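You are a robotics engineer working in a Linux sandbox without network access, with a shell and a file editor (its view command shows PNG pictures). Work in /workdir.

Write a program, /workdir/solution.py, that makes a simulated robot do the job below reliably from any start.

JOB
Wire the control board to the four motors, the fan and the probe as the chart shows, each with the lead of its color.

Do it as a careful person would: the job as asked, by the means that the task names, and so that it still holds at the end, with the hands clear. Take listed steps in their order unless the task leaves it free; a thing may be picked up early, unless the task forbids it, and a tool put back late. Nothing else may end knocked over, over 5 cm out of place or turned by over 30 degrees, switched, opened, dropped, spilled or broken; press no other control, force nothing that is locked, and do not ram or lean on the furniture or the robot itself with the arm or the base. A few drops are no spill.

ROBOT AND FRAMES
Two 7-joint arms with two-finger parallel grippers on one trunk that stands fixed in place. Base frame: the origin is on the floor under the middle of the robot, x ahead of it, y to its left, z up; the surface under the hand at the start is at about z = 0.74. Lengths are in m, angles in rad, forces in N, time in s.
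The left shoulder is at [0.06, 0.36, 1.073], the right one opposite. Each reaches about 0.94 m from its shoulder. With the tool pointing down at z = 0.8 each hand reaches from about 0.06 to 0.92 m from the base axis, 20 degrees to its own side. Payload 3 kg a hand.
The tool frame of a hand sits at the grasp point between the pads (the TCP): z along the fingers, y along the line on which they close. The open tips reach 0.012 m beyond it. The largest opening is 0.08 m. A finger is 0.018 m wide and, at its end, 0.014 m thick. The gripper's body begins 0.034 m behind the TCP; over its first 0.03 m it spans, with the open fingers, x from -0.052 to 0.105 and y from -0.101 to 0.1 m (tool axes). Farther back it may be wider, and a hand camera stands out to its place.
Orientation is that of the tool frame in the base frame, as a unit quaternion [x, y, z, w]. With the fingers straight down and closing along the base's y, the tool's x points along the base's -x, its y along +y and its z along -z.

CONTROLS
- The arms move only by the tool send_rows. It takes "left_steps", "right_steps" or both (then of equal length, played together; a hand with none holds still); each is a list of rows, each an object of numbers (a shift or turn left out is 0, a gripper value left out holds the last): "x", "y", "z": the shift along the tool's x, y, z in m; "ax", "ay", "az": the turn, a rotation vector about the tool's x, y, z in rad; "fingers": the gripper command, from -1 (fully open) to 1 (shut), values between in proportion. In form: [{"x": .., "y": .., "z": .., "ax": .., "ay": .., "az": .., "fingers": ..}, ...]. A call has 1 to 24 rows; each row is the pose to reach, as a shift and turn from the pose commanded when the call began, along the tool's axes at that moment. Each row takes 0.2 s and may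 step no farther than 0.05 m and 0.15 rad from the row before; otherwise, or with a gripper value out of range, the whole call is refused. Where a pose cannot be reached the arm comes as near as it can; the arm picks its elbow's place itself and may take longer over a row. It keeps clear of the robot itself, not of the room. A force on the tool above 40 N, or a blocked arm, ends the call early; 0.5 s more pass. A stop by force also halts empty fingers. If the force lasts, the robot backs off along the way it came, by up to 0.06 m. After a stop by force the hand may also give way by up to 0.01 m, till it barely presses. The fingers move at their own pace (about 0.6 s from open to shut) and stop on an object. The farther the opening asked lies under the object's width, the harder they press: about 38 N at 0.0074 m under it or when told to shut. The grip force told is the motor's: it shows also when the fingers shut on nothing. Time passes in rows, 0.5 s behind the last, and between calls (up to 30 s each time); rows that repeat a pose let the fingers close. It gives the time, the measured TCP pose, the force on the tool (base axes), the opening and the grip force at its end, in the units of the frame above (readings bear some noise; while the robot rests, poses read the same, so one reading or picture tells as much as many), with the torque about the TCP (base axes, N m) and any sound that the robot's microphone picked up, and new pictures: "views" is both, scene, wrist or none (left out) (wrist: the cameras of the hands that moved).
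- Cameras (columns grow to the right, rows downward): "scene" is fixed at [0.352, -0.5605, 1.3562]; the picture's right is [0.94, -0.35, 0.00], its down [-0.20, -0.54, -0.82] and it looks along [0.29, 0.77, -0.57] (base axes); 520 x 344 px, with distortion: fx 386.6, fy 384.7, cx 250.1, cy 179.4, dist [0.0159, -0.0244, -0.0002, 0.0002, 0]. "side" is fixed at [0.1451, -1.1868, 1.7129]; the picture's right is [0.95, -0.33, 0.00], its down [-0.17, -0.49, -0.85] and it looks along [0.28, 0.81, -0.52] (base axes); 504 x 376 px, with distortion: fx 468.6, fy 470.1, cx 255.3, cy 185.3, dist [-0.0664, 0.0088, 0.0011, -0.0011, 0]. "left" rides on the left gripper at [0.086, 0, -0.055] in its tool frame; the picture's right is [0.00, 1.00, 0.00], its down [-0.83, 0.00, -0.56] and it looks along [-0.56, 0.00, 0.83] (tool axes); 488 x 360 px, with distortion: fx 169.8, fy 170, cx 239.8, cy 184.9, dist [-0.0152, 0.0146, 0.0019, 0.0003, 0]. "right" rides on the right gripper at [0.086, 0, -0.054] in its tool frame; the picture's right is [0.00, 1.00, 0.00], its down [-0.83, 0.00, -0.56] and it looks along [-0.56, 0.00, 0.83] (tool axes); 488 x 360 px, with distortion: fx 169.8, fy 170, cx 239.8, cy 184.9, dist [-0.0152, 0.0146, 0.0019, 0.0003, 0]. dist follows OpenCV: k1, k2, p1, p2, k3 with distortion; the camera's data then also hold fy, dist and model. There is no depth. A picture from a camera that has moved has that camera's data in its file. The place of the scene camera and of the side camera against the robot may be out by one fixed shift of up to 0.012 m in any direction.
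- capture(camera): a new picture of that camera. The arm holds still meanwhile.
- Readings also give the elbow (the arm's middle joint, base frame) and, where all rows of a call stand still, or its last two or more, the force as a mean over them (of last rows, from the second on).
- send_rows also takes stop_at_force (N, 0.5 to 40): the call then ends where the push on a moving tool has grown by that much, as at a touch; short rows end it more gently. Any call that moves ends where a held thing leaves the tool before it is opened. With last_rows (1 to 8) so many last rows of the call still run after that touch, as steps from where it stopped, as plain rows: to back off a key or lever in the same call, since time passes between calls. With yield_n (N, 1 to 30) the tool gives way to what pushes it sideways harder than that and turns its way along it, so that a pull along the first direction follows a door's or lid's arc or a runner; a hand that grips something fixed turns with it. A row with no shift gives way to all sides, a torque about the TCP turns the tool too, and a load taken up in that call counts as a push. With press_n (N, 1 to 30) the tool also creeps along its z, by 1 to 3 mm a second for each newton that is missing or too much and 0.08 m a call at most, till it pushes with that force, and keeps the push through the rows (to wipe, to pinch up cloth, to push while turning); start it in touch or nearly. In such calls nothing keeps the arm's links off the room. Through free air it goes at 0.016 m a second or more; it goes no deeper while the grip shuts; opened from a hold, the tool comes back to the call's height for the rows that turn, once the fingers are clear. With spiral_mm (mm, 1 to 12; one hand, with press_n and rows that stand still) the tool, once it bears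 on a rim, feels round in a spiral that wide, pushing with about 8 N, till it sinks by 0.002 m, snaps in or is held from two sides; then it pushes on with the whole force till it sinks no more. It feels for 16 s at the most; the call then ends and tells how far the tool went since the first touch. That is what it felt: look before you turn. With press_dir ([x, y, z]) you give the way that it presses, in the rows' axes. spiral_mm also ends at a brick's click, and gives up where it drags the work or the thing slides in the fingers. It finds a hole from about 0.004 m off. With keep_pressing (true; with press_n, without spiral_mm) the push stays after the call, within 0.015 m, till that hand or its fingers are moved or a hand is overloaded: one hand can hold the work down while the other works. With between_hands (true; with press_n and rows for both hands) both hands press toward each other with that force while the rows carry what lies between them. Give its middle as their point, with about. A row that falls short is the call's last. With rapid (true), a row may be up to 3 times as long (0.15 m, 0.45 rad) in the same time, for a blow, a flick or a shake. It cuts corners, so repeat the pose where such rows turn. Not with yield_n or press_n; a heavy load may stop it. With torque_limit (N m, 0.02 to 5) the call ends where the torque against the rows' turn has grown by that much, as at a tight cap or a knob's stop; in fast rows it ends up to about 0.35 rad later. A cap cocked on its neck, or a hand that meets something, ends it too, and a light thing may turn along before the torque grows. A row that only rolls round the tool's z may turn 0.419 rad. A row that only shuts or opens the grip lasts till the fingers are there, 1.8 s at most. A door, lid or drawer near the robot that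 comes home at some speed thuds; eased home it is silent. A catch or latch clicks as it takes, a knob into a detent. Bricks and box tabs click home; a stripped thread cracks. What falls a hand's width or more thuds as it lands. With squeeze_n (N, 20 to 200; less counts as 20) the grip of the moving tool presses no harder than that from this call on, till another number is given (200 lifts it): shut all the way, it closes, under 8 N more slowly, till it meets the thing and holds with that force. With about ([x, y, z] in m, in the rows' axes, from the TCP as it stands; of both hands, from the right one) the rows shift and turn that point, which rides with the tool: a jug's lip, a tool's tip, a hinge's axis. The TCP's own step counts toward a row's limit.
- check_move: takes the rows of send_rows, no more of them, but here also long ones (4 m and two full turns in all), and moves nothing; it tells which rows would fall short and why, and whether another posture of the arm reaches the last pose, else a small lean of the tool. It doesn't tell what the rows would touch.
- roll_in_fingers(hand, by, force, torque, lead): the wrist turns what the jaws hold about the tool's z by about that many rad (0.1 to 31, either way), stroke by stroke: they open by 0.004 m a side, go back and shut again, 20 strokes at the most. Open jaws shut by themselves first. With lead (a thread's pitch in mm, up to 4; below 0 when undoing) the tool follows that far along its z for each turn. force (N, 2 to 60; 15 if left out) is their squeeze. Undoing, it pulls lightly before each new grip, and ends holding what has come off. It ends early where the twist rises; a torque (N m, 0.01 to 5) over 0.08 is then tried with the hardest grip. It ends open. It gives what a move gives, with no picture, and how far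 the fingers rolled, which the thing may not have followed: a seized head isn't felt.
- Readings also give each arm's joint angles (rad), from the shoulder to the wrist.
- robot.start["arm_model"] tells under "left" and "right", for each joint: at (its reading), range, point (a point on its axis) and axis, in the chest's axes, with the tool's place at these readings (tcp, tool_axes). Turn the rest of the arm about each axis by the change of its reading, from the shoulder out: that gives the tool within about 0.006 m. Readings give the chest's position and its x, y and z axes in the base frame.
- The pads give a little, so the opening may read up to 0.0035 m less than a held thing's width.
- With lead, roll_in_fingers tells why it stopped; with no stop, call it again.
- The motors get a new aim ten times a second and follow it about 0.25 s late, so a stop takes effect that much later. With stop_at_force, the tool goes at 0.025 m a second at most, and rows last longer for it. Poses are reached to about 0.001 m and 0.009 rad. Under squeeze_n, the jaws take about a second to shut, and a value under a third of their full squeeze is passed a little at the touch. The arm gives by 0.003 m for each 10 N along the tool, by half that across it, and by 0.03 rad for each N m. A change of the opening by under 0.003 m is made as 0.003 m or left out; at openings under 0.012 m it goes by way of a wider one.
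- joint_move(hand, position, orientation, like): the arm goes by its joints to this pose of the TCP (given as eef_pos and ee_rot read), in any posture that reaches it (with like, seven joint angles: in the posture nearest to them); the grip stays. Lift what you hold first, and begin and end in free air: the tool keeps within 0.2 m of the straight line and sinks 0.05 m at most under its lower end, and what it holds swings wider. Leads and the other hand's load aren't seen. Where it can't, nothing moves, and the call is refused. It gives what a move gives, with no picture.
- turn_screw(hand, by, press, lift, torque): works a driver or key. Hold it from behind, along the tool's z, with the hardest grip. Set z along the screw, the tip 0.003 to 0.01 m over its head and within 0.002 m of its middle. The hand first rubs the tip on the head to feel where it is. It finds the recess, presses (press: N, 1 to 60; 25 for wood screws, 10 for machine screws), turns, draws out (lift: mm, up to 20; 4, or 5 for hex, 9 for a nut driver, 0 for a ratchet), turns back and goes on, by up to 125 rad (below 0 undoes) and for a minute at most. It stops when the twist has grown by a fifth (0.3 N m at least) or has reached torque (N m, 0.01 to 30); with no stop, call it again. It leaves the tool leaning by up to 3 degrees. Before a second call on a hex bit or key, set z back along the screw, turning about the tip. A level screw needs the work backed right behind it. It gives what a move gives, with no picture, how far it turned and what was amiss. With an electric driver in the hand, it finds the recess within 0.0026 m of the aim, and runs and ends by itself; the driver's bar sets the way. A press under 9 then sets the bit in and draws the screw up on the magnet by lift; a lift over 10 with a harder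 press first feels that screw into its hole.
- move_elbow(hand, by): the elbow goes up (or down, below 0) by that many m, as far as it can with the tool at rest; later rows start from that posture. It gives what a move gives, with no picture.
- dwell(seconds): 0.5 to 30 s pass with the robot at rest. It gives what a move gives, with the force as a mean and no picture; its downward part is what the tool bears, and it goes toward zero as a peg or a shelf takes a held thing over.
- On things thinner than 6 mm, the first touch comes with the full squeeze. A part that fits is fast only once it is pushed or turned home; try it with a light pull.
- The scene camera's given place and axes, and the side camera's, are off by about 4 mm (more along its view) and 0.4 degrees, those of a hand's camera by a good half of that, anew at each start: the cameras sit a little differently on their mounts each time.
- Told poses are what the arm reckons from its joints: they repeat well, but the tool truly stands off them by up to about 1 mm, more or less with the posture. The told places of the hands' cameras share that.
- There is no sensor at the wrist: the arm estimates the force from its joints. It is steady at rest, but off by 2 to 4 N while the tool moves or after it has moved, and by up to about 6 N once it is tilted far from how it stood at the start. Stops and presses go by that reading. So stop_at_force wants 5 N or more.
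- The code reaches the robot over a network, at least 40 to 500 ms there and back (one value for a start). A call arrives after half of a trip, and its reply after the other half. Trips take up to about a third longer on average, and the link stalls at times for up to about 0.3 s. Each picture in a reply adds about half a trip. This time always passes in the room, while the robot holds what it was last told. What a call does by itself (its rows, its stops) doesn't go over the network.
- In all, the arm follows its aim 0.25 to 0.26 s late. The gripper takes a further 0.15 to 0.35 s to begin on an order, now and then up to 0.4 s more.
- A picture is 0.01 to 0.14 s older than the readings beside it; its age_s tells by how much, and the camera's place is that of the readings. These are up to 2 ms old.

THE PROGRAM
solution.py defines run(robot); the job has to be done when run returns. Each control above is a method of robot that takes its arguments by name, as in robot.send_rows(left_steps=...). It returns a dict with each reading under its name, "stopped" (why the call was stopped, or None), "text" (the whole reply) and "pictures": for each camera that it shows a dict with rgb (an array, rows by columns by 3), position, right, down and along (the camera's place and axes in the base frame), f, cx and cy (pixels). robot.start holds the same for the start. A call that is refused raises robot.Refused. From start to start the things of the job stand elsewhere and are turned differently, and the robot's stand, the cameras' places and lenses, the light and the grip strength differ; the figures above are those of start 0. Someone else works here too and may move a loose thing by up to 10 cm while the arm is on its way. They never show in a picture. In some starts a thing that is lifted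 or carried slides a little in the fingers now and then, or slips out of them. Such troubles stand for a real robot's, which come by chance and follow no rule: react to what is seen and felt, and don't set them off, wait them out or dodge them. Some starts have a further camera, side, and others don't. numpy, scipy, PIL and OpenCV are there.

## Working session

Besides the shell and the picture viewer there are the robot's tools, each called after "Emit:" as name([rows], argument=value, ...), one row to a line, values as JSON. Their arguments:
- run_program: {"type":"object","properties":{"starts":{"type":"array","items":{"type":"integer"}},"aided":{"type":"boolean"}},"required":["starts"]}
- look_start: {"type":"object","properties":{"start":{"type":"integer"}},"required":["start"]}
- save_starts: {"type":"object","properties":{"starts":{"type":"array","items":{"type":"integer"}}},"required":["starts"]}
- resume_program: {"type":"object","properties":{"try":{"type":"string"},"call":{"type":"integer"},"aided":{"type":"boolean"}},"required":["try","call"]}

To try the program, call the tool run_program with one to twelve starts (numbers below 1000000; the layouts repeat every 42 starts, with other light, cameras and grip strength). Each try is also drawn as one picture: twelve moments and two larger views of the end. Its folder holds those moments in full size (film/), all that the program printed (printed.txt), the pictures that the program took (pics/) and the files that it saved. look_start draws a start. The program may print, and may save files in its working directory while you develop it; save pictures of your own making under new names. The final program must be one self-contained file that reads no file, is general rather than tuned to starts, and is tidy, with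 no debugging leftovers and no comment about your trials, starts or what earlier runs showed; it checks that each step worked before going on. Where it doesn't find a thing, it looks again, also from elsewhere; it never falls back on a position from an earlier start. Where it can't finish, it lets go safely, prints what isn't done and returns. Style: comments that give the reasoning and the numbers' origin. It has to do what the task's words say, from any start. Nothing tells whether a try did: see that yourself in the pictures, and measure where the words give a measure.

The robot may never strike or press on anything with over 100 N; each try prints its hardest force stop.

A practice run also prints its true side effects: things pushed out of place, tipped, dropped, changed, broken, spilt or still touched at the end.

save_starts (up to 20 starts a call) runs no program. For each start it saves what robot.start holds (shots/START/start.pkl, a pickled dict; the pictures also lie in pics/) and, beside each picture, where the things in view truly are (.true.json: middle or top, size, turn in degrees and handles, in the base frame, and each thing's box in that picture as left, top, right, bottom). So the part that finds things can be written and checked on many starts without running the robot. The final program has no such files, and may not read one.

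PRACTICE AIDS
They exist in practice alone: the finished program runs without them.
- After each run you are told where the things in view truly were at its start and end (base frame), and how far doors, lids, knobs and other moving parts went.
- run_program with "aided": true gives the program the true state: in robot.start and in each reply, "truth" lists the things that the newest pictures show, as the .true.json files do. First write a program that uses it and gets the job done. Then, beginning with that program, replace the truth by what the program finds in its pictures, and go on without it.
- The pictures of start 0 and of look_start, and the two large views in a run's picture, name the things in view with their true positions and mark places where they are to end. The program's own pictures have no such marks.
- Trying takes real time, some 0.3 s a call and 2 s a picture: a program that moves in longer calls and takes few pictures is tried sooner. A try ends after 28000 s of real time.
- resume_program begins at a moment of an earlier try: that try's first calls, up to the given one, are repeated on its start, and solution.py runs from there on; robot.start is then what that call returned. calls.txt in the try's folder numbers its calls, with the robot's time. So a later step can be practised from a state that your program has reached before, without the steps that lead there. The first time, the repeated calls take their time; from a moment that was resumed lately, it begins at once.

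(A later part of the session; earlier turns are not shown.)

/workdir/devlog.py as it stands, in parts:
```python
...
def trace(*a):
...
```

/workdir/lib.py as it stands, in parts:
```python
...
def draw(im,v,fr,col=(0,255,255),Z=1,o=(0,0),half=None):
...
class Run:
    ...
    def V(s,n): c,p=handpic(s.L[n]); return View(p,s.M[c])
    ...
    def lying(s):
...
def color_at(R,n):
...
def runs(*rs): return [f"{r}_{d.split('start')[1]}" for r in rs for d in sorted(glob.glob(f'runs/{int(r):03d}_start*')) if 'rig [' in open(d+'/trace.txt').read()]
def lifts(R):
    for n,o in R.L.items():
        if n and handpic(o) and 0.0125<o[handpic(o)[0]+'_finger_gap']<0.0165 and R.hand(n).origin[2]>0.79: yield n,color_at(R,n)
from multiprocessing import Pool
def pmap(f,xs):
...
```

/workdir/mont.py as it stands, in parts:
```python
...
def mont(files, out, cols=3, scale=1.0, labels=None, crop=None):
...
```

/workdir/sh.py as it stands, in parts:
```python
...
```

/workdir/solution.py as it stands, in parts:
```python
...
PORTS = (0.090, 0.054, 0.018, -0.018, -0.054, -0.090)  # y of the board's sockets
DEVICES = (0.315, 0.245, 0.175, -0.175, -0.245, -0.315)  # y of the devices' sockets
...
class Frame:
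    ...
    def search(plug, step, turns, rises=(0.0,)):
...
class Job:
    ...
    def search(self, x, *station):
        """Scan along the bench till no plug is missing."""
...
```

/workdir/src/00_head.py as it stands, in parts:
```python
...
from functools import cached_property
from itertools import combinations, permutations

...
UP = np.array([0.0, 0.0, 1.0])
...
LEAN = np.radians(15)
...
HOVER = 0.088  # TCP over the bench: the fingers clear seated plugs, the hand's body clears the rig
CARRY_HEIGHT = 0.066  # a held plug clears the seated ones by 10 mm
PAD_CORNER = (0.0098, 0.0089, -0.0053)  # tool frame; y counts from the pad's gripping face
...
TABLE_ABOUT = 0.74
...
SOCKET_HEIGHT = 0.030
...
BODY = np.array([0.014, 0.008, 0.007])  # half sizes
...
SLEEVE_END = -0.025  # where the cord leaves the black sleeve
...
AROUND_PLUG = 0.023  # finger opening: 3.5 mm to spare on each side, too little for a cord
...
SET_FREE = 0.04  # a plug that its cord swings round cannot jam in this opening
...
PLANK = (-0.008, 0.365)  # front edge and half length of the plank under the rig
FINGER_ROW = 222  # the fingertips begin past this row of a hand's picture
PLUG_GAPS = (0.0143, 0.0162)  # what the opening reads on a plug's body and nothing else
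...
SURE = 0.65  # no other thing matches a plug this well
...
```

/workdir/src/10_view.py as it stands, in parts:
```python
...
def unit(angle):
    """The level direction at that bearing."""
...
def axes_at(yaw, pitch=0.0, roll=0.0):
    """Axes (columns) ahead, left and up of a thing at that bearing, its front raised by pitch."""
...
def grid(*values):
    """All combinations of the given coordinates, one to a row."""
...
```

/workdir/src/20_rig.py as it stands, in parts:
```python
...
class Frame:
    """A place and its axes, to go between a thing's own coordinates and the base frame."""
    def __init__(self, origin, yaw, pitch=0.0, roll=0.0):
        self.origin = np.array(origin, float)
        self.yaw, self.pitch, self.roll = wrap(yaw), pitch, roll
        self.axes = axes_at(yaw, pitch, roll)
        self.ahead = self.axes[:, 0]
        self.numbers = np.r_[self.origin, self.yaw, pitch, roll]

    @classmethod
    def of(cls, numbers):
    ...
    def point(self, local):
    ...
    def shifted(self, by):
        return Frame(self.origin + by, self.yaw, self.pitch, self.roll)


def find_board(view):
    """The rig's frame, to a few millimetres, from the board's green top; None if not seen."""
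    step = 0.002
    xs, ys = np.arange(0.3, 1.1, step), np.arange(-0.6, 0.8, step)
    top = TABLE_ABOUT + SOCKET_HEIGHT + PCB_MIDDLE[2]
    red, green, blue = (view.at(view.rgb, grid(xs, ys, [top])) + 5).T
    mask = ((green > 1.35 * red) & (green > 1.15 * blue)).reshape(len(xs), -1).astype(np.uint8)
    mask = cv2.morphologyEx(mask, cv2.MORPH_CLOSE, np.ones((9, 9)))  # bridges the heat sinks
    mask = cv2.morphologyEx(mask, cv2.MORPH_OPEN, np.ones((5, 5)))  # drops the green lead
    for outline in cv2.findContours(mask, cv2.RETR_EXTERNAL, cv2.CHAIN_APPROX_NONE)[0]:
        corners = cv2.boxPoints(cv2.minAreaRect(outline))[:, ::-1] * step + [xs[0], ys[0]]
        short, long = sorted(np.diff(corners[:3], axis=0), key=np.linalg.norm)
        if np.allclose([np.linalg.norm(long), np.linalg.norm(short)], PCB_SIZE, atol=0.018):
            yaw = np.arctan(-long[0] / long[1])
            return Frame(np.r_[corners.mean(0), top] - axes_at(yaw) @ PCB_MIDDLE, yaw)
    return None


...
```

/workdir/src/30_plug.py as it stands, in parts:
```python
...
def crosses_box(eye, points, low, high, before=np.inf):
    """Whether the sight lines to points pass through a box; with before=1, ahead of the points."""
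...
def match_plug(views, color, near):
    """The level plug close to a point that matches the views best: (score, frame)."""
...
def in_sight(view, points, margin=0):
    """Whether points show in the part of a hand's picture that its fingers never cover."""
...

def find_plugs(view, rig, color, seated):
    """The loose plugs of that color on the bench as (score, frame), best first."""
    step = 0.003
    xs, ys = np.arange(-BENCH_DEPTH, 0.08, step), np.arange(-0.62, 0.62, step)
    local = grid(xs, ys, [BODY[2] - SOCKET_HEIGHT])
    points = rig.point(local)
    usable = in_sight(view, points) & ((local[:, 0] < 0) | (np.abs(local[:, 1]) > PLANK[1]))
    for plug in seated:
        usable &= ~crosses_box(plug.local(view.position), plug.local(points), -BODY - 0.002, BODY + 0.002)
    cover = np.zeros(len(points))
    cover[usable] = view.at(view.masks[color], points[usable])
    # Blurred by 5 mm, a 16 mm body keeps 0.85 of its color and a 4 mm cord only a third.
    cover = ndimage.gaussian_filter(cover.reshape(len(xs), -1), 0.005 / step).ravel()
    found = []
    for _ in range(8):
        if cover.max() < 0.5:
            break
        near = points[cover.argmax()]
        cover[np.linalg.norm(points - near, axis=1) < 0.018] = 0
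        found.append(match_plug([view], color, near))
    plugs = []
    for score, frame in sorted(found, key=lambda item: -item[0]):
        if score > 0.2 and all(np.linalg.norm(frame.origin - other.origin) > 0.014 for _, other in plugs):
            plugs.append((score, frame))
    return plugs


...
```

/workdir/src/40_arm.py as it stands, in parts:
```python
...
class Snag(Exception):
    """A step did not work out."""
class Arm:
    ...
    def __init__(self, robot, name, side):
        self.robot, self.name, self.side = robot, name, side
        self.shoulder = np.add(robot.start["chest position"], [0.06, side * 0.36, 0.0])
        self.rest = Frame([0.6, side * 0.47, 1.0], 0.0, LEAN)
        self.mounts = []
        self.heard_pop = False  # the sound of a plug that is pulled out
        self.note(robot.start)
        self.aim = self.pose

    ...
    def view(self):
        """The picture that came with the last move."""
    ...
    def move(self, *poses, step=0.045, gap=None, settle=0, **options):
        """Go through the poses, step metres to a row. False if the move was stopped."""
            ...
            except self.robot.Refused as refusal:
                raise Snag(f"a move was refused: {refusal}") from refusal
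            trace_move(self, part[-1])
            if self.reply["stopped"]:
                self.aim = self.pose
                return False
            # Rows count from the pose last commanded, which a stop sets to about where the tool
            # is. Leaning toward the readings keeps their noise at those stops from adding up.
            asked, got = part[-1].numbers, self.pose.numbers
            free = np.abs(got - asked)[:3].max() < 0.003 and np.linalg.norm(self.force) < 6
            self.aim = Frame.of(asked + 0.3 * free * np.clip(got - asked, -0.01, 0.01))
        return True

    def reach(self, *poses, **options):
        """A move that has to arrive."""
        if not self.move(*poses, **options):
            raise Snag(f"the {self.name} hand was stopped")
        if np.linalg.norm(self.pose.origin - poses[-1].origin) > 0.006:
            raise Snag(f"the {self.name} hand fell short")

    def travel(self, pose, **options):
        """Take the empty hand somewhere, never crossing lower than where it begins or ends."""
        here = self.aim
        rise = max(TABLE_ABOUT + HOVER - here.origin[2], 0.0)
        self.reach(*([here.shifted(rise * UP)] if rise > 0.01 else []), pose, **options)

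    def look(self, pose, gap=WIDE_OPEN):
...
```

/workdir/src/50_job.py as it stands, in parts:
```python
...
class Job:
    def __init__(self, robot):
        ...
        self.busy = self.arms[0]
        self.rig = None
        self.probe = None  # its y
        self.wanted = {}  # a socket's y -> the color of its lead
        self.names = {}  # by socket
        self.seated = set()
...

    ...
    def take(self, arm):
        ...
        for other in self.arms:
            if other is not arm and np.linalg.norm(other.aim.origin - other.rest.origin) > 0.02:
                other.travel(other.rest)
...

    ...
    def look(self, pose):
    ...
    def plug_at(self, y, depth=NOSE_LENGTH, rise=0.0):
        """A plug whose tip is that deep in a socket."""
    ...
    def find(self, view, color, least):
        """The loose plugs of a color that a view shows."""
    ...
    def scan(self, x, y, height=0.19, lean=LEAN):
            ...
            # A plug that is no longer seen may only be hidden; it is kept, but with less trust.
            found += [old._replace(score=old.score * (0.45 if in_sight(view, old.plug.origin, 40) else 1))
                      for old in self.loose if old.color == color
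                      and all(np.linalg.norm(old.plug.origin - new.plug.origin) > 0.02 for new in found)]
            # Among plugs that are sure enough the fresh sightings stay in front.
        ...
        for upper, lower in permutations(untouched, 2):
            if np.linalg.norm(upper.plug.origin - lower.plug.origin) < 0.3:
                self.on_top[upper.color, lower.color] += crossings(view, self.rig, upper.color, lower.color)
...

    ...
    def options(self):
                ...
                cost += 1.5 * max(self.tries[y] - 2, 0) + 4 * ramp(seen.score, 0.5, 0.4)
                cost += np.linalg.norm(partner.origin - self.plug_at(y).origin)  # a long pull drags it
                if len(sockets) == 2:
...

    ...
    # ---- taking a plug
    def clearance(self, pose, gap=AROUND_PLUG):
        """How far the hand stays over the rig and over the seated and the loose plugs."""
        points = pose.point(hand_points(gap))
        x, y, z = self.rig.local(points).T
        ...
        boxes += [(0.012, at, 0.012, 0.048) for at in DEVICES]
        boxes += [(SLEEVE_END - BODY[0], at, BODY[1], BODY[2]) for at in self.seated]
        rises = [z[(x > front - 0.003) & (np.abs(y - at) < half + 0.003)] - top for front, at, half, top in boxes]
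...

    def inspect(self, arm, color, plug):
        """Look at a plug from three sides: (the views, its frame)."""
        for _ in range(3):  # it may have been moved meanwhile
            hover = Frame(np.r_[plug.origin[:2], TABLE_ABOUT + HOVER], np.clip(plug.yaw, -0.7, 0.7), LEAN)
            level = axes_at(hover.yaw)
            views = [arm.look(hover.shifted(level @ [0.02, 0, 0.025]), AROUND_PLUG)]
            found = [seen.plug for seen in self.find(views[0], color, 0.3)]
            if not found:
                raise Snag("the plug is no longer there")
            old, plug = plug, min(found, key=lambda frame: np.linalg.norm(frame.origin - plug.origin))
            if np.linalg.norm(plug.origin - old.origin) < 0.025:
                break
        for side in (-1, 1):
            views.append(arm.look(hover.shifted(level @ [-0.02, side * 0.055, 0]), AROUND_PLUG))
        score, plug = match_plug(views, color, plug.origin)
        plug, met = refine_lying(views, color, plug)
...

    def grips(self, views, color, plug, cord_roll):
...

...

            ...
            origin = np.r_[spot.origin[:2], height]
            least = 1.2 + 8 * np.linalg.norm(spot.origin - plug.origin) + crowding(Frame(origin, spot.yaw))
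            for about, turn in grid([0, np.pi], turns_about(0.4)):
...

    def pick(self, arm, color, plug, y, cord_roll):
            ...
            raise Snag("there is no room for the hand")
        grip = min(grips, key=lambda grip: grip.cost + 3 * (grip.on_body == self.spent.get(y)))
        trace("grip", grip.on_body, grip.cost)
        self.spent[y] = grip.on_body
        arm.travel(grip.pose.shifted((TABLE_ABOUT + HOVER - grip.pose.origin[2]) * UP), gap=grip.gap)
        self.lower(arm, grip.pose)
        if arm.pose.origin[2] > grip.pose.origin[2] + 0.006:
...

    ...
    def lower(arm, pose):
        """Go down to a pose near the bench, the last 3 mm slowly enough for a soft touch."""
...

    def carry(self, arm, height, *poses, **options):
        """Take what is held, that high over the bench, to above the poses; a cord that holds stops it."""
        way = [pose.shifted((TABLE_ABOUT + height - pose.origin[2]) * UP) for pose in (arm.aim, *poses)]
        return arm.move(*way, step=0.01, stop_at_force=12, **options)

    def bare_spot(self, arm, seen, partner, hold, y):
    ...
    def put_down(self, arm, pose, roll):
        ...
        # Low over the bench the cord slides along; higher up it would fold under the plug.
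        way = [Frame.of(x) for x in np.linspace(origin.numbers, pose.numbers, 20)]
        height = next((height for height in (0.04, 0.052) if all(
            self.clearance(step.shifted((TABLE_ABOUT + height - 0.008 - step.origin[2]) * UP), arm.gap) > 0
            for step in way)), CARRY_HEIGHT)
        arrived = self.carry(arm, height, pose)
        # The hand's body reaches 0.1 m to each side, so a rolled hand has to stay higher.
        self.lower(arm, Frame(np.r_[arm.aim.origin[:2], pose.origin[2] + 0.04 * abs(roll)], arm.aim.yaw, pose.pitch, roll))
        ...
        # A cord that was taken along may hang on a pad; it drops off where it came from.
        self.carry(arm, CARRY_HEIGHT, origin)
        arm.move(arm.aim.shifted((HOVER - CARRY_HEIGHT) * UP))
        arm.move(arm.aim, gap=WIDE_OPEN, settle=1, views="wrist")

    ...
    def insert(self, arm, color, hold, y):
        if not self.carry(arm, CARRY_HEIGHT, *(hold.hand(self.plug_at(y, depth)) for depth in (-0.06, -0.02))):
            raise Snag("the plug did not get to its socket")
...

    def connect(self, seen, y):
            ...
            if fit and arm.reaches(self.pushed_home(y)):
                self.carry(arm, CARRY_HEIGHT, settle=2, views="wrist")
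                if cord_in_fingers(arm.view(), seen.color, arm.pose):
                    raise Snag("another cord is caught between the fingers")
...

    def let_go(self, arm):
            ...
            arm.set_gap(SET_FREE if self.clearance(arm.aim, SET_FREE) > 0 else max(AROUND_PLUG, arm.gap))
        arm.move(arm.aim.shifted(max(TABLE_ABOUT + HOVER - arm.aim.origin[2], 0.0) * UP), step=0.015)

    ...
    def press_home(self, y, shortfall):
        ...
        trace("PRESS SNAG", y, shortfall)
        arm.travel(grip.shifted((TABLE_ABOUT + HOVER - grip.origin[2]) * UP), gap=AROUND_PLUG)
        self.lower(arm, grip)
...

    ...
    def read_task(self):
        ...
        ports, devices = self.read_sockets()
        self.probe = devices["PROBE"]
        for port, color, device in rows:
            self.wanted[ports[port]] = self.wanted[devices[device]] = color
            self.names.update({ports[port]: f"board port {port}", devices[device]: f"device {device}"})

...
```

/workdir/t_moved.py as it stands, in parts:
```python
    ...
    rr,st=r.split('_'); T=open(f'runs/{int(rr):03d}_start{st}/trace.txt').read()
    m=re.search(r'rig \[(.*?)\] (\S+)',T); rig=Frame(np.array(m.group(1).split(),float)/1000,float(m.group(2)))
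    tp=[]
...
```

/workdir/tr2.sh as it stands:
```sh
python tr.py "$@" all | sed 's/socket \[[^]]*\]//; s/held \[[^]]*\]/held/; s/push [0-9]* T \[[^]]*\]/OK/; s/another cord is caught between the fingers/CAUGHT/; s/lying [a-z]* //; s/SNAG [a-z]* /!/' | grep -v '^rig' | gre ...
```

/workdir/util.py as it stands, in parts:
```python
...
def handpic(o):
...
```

View /workdir/tmp/m.png

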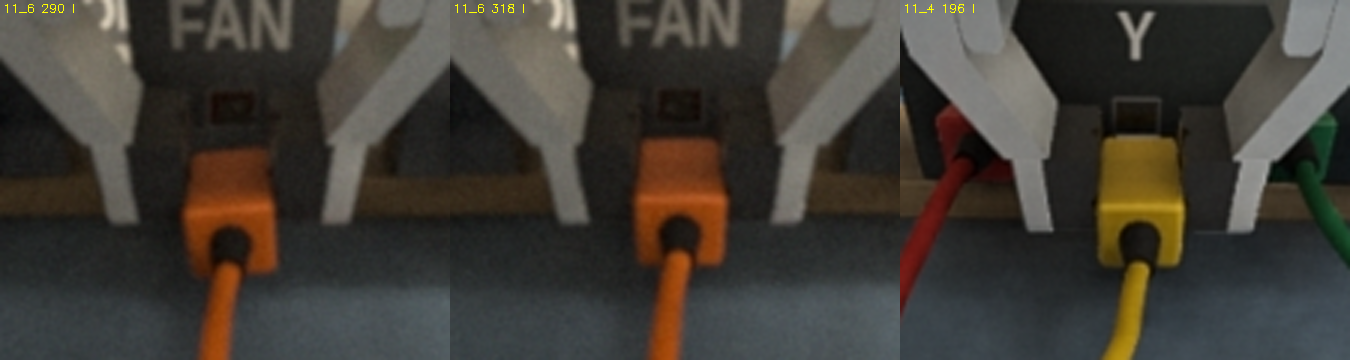

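```bash
cd /workdir; python - <<'EOF'
def sub(f,*pairs):
    s=open(f).read()
    for a,b in pairs:
        assert s.count(a)==1,(f,a,s.count(a))
        s=s.replace(a,b)
    open(f,'w').write(s)
sub('src/00_head.py',
("from itertools import combinations, permutations","from itertools import combinations, pairwise, permutations"),
("CARRY_HEIGHT = 0.066","OVER_RIG = 0.125  # the fingers clear the probe, the rig's tallest part\nCARRY_HEIGHT = 0.066"),
("FINGER_ROW =","RIG_BOX = ([0.0, -PLANK[1], -SOCKET_HEIGHT], [0.1, PLANK[1], 0.072])  # all that stands on the plank\nFINGER_ROW ="))
sub('src/30_plug.py',
('''def find_plugs(''','''def plain_to_see(view, rig, points, margin):
    """Whether points on the bench show well enough: not behind the rig, and from 28 degrees or more."""
    eye, local = rig.local(view.position), rig.local(points)
    steep = (eye - local)[:, 2] > np.sin(np.radians(28)) * np.linalg.norm(eye - local, axis=1)
    return in_sight(view, points, margin) & steep & ~crosses_box(eye, local, *RIG_BOX, 1)


def find_plugs('''),
('''    local = grid(xs, ys, [BODY[2] - SOCKET_HEIGHT])
    points = rig.point(local)
    usable = in_sight(view, points) & ((local[:, 0] < 0) | (np.abs(local[:, 1]) > PLANK[1]))
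''','''    points = rig.point(grid(xs, ys, [BODY[2] - SOCKET_HEIGHT]))
    usable = plain_to_see(view, rig, points, 0)
'''),
('''        found.append(match_plug([view], color, near))
''','''        if in_sight(view, near, 15):
            found.append(match_plug([view], color, near))
'''))
sub('src/40_arm.py',
('''        self.mounts = []
''','''        self.rig = None
        self.mounts = []
'''),
('''            asked, got = part[-1].numbers, self.pose.numbers
            free = np.abs(got - asked)[:3].max() < 0.003 and np.linalg.norm(self.force) < 6
            self.aim = Frame.of(asked + 0.3 * free * np.clip(got - asked, -0.01, 0.01))
''','''            miss = np.clip(self.pose.numbers - part[-1].numbers, -0.01, 0.01)
            free = np.linalg.norm(self.force) < 6 and "out of reach" not in self.reply["text"]
            self.aim = Frame.of(part[-1].numbers + free * miss * (0.3 if np.abs(miss[:3]).max() < 0.002 else 0.7))
'''),
('''        """Take the empty hand somewhere, never crossing lower than where it begins or ends."""
        here = self.aim
        rise = max(TABLE_ABOUT + HOVER - here.origin[2], 0.0)
        self.reach(*([here.shifted(rise * UP)] if rise > 0.01 else []), pose, **options)
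''','''        """Take the empty hand somewhere, over the plugs; over the rig too, if the fingers are past its face."""
        ends = self.aim, pose
        fingers = np.vstack([end.point(grid([-0.009, 0.009], [-0.06, 0.06], [0])) for end in ends])
        height = OVER_RIG if self.rig and self.rig.local(fingers)[:, 0].max() > 0.003 else HOVER
        self.reach(*(end.at_height(height) for end in ends if end.height < height - 0.01), pose, **options)
'''),
('''np.linalg.norm(self.pose.origin - poses[-1].origin) > 0.006''','''np.linalg.norm(self.pose.origin - poses[-1].origin) > 0.01'''))
sub('src/20_rig.py',
('''        self.ahead = self.axes[:, 0]
''','''        self.ahead = self.axes[:, 0]
        self.height = self.origin[2] - TABLE_ABOUT  # over the bench
'''),
('''self.yaw, self.pitch, self.roll)

''','''self.yaw, self.pitch, self.roll)

    def at_height(self, height):
        return self.shifted((height - self.height) * UP)

'''))
sub('src/50_job.py',
('''(0.45 if in_sight(view, old.plug.origin, 40) else 1))''','''(0.45 if plain_to_see(view, self.rig, [old.plug.origin], 40)[0] else 1))'''),
('''    def clearance(self, pose, gap=AROUND_PLUG):
        """How far the hand stays over the rig and over the seated and the loose plugs."""
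''','''    def clearance(self, pose, gap=AROUND_PLUG, cord=0.0):
        """How far the hand stays over the rig, the plugs, and so much of each seated plug's cord."""
'''),
('''(SLEEVE_END - BODY[0], at, BODY[1], BODY[2])''','''(SLEEVE_END - BODY[0] - cord, at, BODY[1], BODY[2])'''),
('''        for _ in range(3):  # it may have been moved meanwhile
            hover = Frame(np.r_[plug.origin[:2], TABLE_ABOUT + HOVER], np.clip(plug.yaw, -0.7, 0.7), LEAN)
            level = axes_at(hover.yaw)
            views = [arm.look(hover.shifted(level @ [0.02, 0, 0.025]), AROUND_PLUG)]
            found = [seen.plug for seen in self.find(views[0], color, 0.3)]
            if not found:
                raise Snag("the plug is no longer there")
            old, plug = plug, min(found, key=lambda frame: np.linalg.norm(frame.origin - plug.origin))
            if np.linalg.norm(plug.origin - old.origin) < 0.025:
                break
        for side in (-1, 1):
            views.append(arm.look(hover.shifted(level @ [-0.02, side * 0.055, 0]), AROUND_PLUG))
''','''        def look(ahead, left, height):
            yaw = np.clip(plug.yaw, -0.7, 0.7)
            pose = Frame(plug.origin + axes_at(yaw) @ [ahead, left, 0], yaw, LEAN).at_height(height)
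            return arm.look(pose.shifted(max(0.01 - self.clearance(pose, SET_FREE), 0) * UP), AROUND_PLUG)

        for _ in range(3):  # it may have been moved meanwhile
            views = [look(0.02, 0, HOVER + 0.025)]
            found = sorted(self.find(views[0], color, 0.3), key=lambda seen: distance(seen.plug, plug) - 0.1 * min(seen.score, SURE))
            if not found:
                raise Snag("the plug is no longer there")
            old, plug = plug, found[0].plug
            if distance(plug, old) < 0.025:
                break
        views += [look(-0.02, left, HOVER) for left in (-0.055, 0.055)]
'''),
('''        grip = min(grips, key=lambda grip: grip.cost + 3 * (grip.on_body == self.spent.get(y)))
''','''        # The first 4 cm of a wired cord are too stiff to give way under a finger.
        grip = min(grips, key=lambda grip: grip.cost + 3 * (grip.on_body == self.spent.get(y))
                   + 1.5 * (self.clearance(grip.pose, grip.gap, 0.04) < 0))
'''),
('''        arm.travel(grip.pose.shifted((TABLE_ABOUT + HOVER - grip.pose.origin[2]) * UP), gap=grip.gap)
''','''        arm.travel(grip.pose.at_height(HOVER), gap=grip.gap)
'''),
('''    def carry(self, arm, height, *poses, **options):
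        """Take what is held, that high over the bench, to above the poses; a cord that holds stops it."""
        way = [pose.shifted((TABLE_ABOUT + height - pose.origin[2]) * UP) for pose in (arm.aim, *poses)]
        return arm.move(*way, step=0.01, stop_at_force=12, **options)
''','''    def carry(self, arm, *poses, heights=(CARRY_HEIGHT,)):
        """Take what is held to above the poses, at the first of the heights that is clear, and
        backing off first if the rig is in the way. False if a cord that holds stopped it."""
        def blocked(way):
            steps = (Frame.of(x) for a, b in pairwise(way) for x in np.linspace(a.numbers, b.numbers, round(distance(a, b) / 0.01), False))
            # A plug's tip stands 18 mm before the fingers.
            return sum(self.clearance(step.shifted(ahead * unit(step.yaw) - 0.008 * UP), arm.gap) < 0
                       for step in steps for ahead in (0, 0.018))

        ways = ([pose.at_height(height) for pose in (arm.aim, arm.aim.shifted(-back * self.rig.ahead), *poses)]
                for back in (0, 0.02, 0.04, 0.07, 0.11) for height in heights)
        return arm.move(*min(ways, key=blocked), step=0.01, stop_at_force=12)
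'''),
('''        way = [Frame.of(x) for x in np.linspace(origin.numbers, pose.numbers, 20)]
        height = next((height for height in (0.04, 0.052) if all(
            self.clearance(step.shifted((TABLE_ABOUT + height - 0.008 - step.origin[2]) * UP), arm.gap) > 0
            for step in way)), CARRY_HEIGHT)
        arrived = self.carry(arm, height, pose)
''','''        arrived = self.carry(arm, pose, heights=(0.04, 0.052, CARRY_HEIGHT))
'''),
('''        self.carry(arm, CARRY_HEIGHT, origin)
        arm.move(arm.aim.shifted((HOVER - CARRY_HEIGHT) * UP))
''','''        self.carry(arm, origin.shifted(-max(self.rig.local(origin.origin)[0] + 0.06, 0) * self.rig.ahead))
        arm.move(arm.aim.at_height(HOVER))
'''),
('''self.carry(arm, CARRY_HEIGHT, *(hold.hand''','''self.carry(arm, *(hold.hand'''),
('''                self.carry(arm, CARRY_HEIGHT, settle=2, views="wrist")
''','''                arm.move(arm.aim.at_height(CARRY_HEIGHT), step=0.01, stop_at_force=12, settle=2, views="wrist")
'''),
('''arm.move(arm.aim.shifted(max(TABLE_ABOUT + HOVER - arm.aim.origin[2], 0.0) * UP), step=0.015)''','''arm.move(arm.aim.at_height(max(HOVER, arm.aim.height)), step=0.015)'''),
('''arm.travel(grip.shifted((TABLE_ABOUT + HOVER - grip.origin[2]) * UP), gap=AROUND_PLUG)''','''arm.travel(grip.at_height(HOVER), gap=AROUND_PLUG)'''),
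('''        self.probe = devices["PROBE"]
''','''        self.probe = devices["PROBE"]
        for arm in self.arms:
            arm.rig = self.rig
'''),
('''np.linalg.norm(other.aim.origin - other.rest.origin)''','distance(other.aim, other.rest)'),
('''np.linalg.norm(old.plug.origin - new.plug.origin)''','distance(old.plug, new.plug)'),
('''np.linalg.norm(upper.plug.origin - lower.plug.origin)''','distance(upper.plug, lower.plug)'),
('''np.linalg.norm(partner.origin - self.plug_at(y).origin)''','distance(partner, self.plug_at(y))'),
('''np.linalg.norm(spot.origin - plug.origin)''','distance(spot, plug)'),
)
sub('src/20_rig.py',('''def find_board(''','''def distance(one, other):
    return np.linalg.norm(one.origin - other.origin)


def find_board('''))
sub('src/30_plug.py',("np.linalg.norm(frame.origin - other.origin)","distance(frame, other)"))
open('ed.py','w').write('''def sub(f,*pairs):
    f=[g for g in __import__('glob').glob('/workdir/src/*.py') if f in g][0]
    s=open(f).read()
    for a,b in pairs:
        assert s.count(a)==1,(f,a,s.count(a))
        s=s.replace(a,b)
    open(f,'w').write(s)
''')
EOF
python build.py
cat > t_x.py <<'EOF'
from lib import *
import sys
ims=[];lab=[]
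for r in runs(sys.argv[1]):
    R=Run(r)
    for m in re.finditer(r'\[(\d+)\] put',R.T):
        n=next(k for k in range(int(m.group(1))+1,999) if handpic(R.L[k])); ims.append(handpic(R.L[n])[1]['rgb'][::-1,::-1,::-1].copy()); lab.append(f'{r} {n} {color_at(R,n)}')
mont(ims,'tmp/m.png',6,0.55,labels=lab); print(len(ims))
EOF
cp t_x.py t_put.py; python t_put.py 11
```

```text
1359 lines
27
```

View /workdir/tmp/m.png

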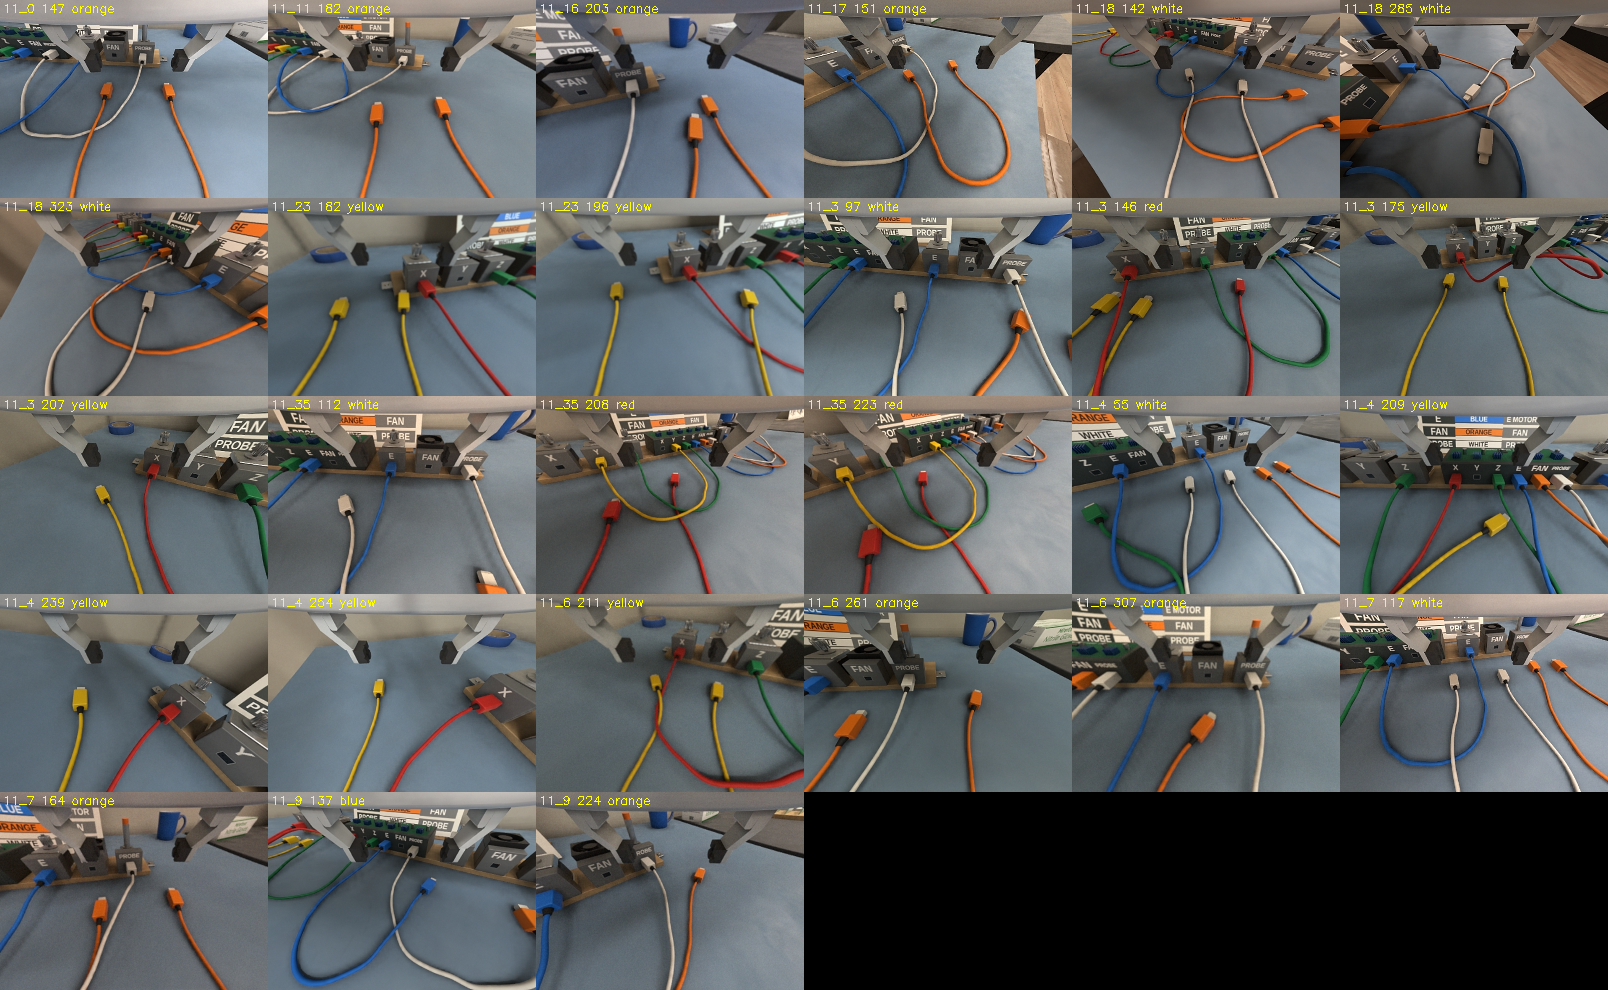

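```bash
cd /workdir && python sh.py 3 1.05 11_3:164,166,175-179; python - <<'EOF'
import os; os.chdir('/workdir')
from lib import *
R=Run('11_3')
for n in range(166,179):
    o=R.L[n]; p,Rm=pose(o,'left'); y,pi,r=Rotation.from_matrix(Rm@np.diag([-1,1,-1])).as_euler('ZYX')
    print(n,(R.rig.local(p)*1000).astype(int),np.degrees([y,-pi]).astype(int),o['left_finger_gap'],o['left_force'])
EOF
```

```text
6
166 [-77 354  58] [-23  15] 0.0233 [-0.3, 0.9, 0.5]
167 [-129  314   59] [-17   7] 0.0143 [1.4, 0.8, -0.1]
168 [-127  314  -14] [-17   7] 0.0143 [0.4, 2.2, 1.4]
169 [-128  313  -14] [-17   7] 0.0032 [-0.9, -0.2, 1.4]
170 [-147  263   10] [-10   7] 0.0029 [0.0, 2.2, -0.9]
171 [-147  263  -12] [-10   7] 0.0029 [-0.6, 1.3, 0.4]
172 [-147  263  -12] [-10   7] 0.0399 [-0.6, 1.3, 0.6]
173 [-128  313   35] [-17   7] 0.0401 [-0.8, 0.9, 0.4]
174 [-128  314   57] [-17   7] 0.0401 [0.9, 1.1, -1.1]
175 [-128  313   58] [-17   7] 0.08 [0.0, 2.4, -0.6]
176 [-128  313   58] [-17   7] 0.08 [0.0, 2.4, -0.4]
177 [-130 -315  159] [ 0 14] 0.08 [-0.2, 0.5, 0.5]
178 [-170 -300  159] [ 0 14] 0.08 [0.0, 1.3, 0.9]
```

View /workdir/tmp/m.png

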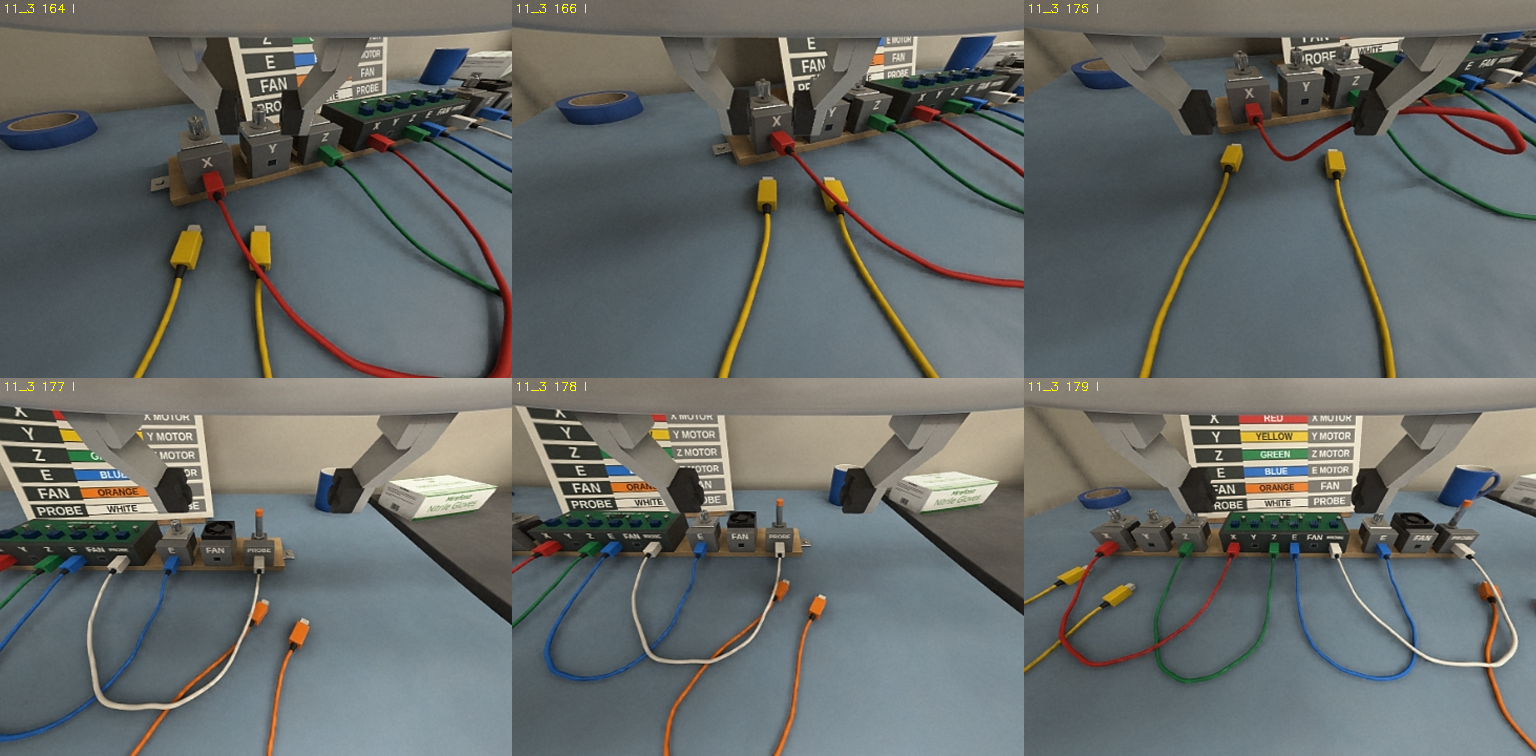

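```bash
cd /workdir; grep -E "gap 0.01[23]" runs/0{08,09,10,11}_*/trace.txt | cut -c1-80; cat > build.py <<'EOF'
import sys,glob,re
s=''.join(open(f).read() for f in sorted(glob.glob('/workdir/src/*.py')))
if 'final' in sys.argv: s=re.sub(r'^ *trace(_move)?\(.*\n','',s,flags=re.M)
else: s+=open('/workdir/devlog.py').read()
if 'resume' in sys.argv:   # build.py resume RUN_START CALL : inject the job state of that moment
    r,st=sys.argv[2].split('_'); N=int(sys.argv[3]); T=open(f'/workdir/runs/{int(r):03d}_start{st}/trace.txt').read()
    m=re.search(r'rig \[(.*?)\] (\S+)',T); seated=[]
    for q in re.finditer(r'\[(\d+)\] (CONNECT \w+ (\S+)|push \d+ True)',T):
        if q.group(3): y=float(q.group(3))
        elif int(q.group(1))<=N: seated.append(y)
    s+=f'''
def _rt(self):
    for arm in self.arms:
        arm.look(arm.rest); arm.look(arm.rest.shifted([0, 0, -0.03]))
    self.rig = Frame({[float(x)/1000 for x in m.group(1).split()]}, {m.group(2)}); self.probe = -0.315
    for arm in self.arms: arm.rig = self.rig
    for c, p, d in zip(['red','yellow','green','blue','orange','white'], PORTS, DEVICES):
        self.wanted[p] = self.wanted[d] = c; self.names[p] = p; self.names[d] = d
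    self.seated = {{min(self.wanted, key=lambda k: abs(k - y)) for y in {seated}}}
Job.read_task = _rt
'''
if 'hack' in sys.argv: s+=open('/workdir/hack.py').read()
compile(s,'solution.py','exec'); open('/workdir/solution.py','w').write(s); print(len(s.split('\n')),'lines')
EOF
python - <<'EOF'
import os; os.chdir('/workdir')
from ed import sub
sub('arm',('''        self.reach(*(end.at_height(height) for end in ends if end.height < height - 0.01), pose, **options)
''','''        if not self.move(*(end.at_height(height) for end in ends if end.height < height - 0.01), pose, **options):
            self.move(ends[0].at_height(max(ends[0].height, OVER_RIG)), step=0.01, stop_at_force=12)
            raise Snag(f"the {self.name} hand was stopped")
'''))
EOF
W=200 bash tr2.sh 10_23 | tail -14
```

```text
runs/010_start23/trace.txt:[358] gap 0.0133
runs/010_start23/trace.txt:[421] gap 0.0131
orange -0.054 left | 311:[-121 -53 -16] [-171 14 16] 0.6 0.88 | put [-110 -18 -12] 114.78 0.21
orange -0.054 left | 325:[-75 -17 -18] [42 -14 -12] 0.53 0.47 | grip F 1.78 | gap 0.0031 | put [-202 -63 -12] 53.06 0.36
orange -0.054 left | 355:[-154 -33 -17] [29 16 -8] 0.79 0.75 | gap 0.0133 | put [-172 -50 -12] -0.22 0.31
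orange -0.054 left | 366:[-165 -47 -20] [22 3 -14] 0.81 0.81 | grip F 1.9 | gap 0.0023 | put [-140 -142 -12] 25.56 0.33
blue -0.17 left | 377:[-58 -121 -21] [-50 -10 2] 0.75 0.98 | grip T 0.34 | put [-95 -180 -12] -0.22 0.19 | 383:!CAUGHT
yellow 0.24 left | 390:!the plug is no longer there
green 0.018 left | 396:[-140 27 -23] [-30 -3 0] 0.92 0.9 | grip F 1.5 | gap 0.0023 | put [-200 30 -12] -3.66 0.0907
blue -0.17 left | 407:[-107 -185 -22] [-63 -5 2] 0.8 0.95 | grip F 1.5 | gap 0.0027 | put [-140 -160 -12] 4.65 0.12 | 413:left [-0.3 -0.7 3.6] [0.3, 0.1, 2.2] 0.0225 []
orange -0.054 left | 418:[-116 -128 -14] [-9 -25 14] 0.59 0.75 | gap 0.0131 | put [-95 -110 -12] -0.22 0.3
yellow 0.24 left | 430:!the plug is no longer there
blue -0.17 left | 451:[-85 -158 -21] [-35 -9 1] 0.73 0.99 | put [-95 -200 -12] -0.22 0.19 | 457:!CAUGHT
orange -0.054 left | 464:[-108 -139 -16] [156 -3 2] 0.5 0.35 | gap 0.014 | put [-132 -4 -12] -115.22 0.34
yellow 0.24 left | 474:!the plug is no longer there
RESULT 9 38 1346.2
```

```bash
cd /workdir && python build.py resume 10_23 352 && sed -n '350,356p' runs/010_start23/calls.txt | cut -c1-150 && tail -12 solution.py
```

```text
1371 lines
350 982.5 s send_rows
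351 984.4 s joint_move
352 988.2 s send_rows
353 991.5 s send_rows
354 993.6 s send_rows
355 995.8 s send_rows
356 997.8 s send_rows
    except Exception:
        builtins.print(traceback.format_exc(), file=out, flush=True)

def _rt(self):
    for arm in self.arms:
        arm.look(arm.rest); arm.look(arm.rest.shifted([0, 0, -0.03]))
    self.rig = Frame([0.7587999999999999, 0.13040000000000002, 0.771], -0.0039); self.probe = -0.315
    for arm in self.arms: arm.rig = self.rig
    for c, p, d in zip(['red','yellow','green','blue','orange','white'], PORTS, DEVICES):
        self.wanted[p] = self.wanted[d] = c; self.names[p] = p; self.names[d] = d
    self.seated = {min(self.wanted, key=lambda k: abs(k - y)) for y in [-0.09, -0.32, 0.32, 0.09, 0.17, 0.054, -0.018, -0.24]}
Job.read_task = _rt
```

Emit:
resume_program(try="010_start23", call=352)

```text
start 23: the program ran to its end; ended at 1515 s after 197 calls; force stops 1, the hardest at 40 N; side effects: none; picture: runs/012_start23/film.png
truly, at the start (base frame, m): red lead middle [0.528, 0.329, 0.743]; red plug middle [0.656, 0.305, 0.747], turned -87.0 degrees; red plug middle [0.653, 0.365, 0.747], turned -87.0 degrees; yellow lead middle [0.632, 0.546, 0.743]; yellow plug middle [0.759, 0.516, 0.747], turned -90.0 degrees; yellow plug middle [0.759, 0.576, 0.747], turned -90.0 degrees; green lead middle [0.579, 0.127, 0.743]; green plug middle [0.712, 0.133, 0.747], turned -65.0 degrees; green plug middle [0.687, 0.187, 0.747], turned -65.0 degrees; blue lead middle [0.596, 0.02, 0.744]; blue plug middle [0.723, 0.052, 0.747], turned -93.0 degrees; blue plug middle [0.72, -0.008, 0.747], turned -93.0 degrees; orange lead middle [0.505, -0.099, 0.743]; orange plug middle [0.635, -0.092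, 0.747], turned -100.0 degrees; orange plug middle [0.624, -0.151, 0.747], turned -100.0 degrees; white lead middle [0.488, 0.032, 0.743]
truly, at the end (base frame, m): red lead middle [0.633, 0.326, 0.75]; red plug middle [0.749, 0.22, 0.77], turned -90.0 degrees; red plug middle [0.749, 0.445, 0.769], turned -91.0 degrees; yellow lead middle [0.628, 0.312, 0.761]; yellow plug middle [0.685, 0.359, 0.749], turned 76.0 degrees; yellow plug middle [0.749, 0.184, 0.77], turned -90.0 degrees; green lead middle [0.626, 0.242, 0.752]; green plug middle [0.749, 0.148, 0.769], turned -90.0 degrees; green plug middle [0.749, 0.305, 0.77], turned -90.0 degrees; blue lead middle [0.652, 0.045, 0.757]; blue plug middle [0.749, -0.045, 0.77], turned -91.0 degrees; blue plug middle [0.749, 0.112, 0.77], turned -89.0 degrees; orange lead middle [0.602, -0.034, 0.754]; orange plug middle [0.595, 0.1, 0.749], turned 132.0 degrees; orange plug middle [0.749, -0.115, 0.77], turned -90.0 degrees; white lead middle [0.652, -0.034, 0.756]
```

```bash
cd /workdir; W=330 bash tr2.sh 12_23 | sed 's/| push 30 T \[[^]]*\]//g'; tail -3 runs/012_start23/trace.txt; cat > t_ly.py <<'EOF'
from lib import *
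import sys
# first inspect view of each attempt, with the fitted plug
ims=[];lab=[]
for a in sys.argv[1:]:
    r,_,ns=a.partition(':'); R=Run(r)
    for n,c,p in R.lying():
        if ns and str(n) not in ns.split(',') and c not in ns.split(','): continue
        v=R.V(n-2); im=cv2.resize(v.pixels[:,:,::-1],None,fx=1.3,fy=1.3,interpolation=cv2.INTER_CUBIC); draw(im,v,p,(255,0,255),Z=1.3)
        ims.append(im[::-1,::-1][130:450,157:477].copy()); lab.append(f'{r} {n} {c}')
mont(ims,'tmp/m.png',min(5,len(ims)),1,labels=lab)
EOF
grep -m1 rig runs/010_start23/trace.txt >> runs/012_start23/trace.txt; python t_ly.py 12_23
```

```text
== runs/012_start23
yellow 0.24 left | 26:[-72 242 -21] [-64 -5 6] 0.79 0.8 | grip T 0.35 | gap 0.0131 | 29:!the plug lies on its side.
yellow 0.24 left | 36:[-72 242 -20] [-55 -2 2] 0.75 0.73 | grip F 1.44 | gap 0.0027 | put [-140 241 -12] -48.99 0.25
yellow 0.24 left | 52:[-108 215 -21] [-79 -4 6] 0.84 0.84 | gap 0.0131 | 55:!the plug lies on its side.
orange -0.054 left | 61:[-155 -33 -17] [28 14 -10] 0.77 0.72 | gap 0.0131 | 64:!the plug lies on its side.
orange -0.054 left | 70:[-155 -33 -17] [30 12 -7] 0.84 0.73 | grip F 1.44 | gap 0.0029 | put [-185 -64 -12] 39.82 0.26
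orange -0.054 left | 84:[-156 -37 -21] [34 2 -4] 0.79 0.77 | gap 0.0131 | 87:!the plug lies on its side.
orange -0.054 left | 108:[-147 -66 -21] [9 5 -0] 0.79 0.68 | grip F 1.54 | gap 0.0 | 111:!the fingers shut on nothing. | 112:left [2.5 -1.5 3.9] [1.7, -2.0, 5.3] 0.0391 [] | 113:left [-1.4 0.8 -3.] [-3.0, 1.4, -1.1] 0.04 []
yellow 0.24 left | 117:[-106 215 -21] [-77 -4 6] 0.81 0.86 | grip F 1.52 | 119:!the fingers came down on something.
orange -0.054 left | 125:[-164 -48 -21] [45 2 -4] 0.82 0.8 | gap 0.013 | 128:!the plug lies on its side.
yellow 0.24 left | 134:[-106 215 -21] [-78 -3 6] 0.82 0.84 | gap 0.0131 | 137:!the plug lies on its side.
orange -0.054 left | 143:[-164 -48 -20] [43 3 -7] 0.82 0.86 | grip F 1.44 | gap 0.0023 | put [-206 -23 -12] 45.55 0.15
yellow 0.24 left | 158:[-105 215 -20] [-76 -5 6] 0.83 0.83 | grip F 1.44 | gap 0.0023 | put [-100 251 -12] -49.56 0.22
orange -0.054 left | 173:[-166 -34 -21] [41 2 -5] 0.79 0.88 | gap 0.013 | 176:!the plug lies on its side.
yellow 0.24 left | 185:[-75 231 -20] [-49 -2 3] 0.74 0.71 | gap 0.0131 | 188:!the plug lies on its side.
RESULT 10 16 1515.0 | Not done: the yellow lead is not in 0.245. | Not done: the orange lead is not in -0.054.
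[197] RESULT 10 16 1515.0
[197] Not done: the yellow lead is not in 0.245.
[197] Not done: the orange lead is not in -0.054.
```

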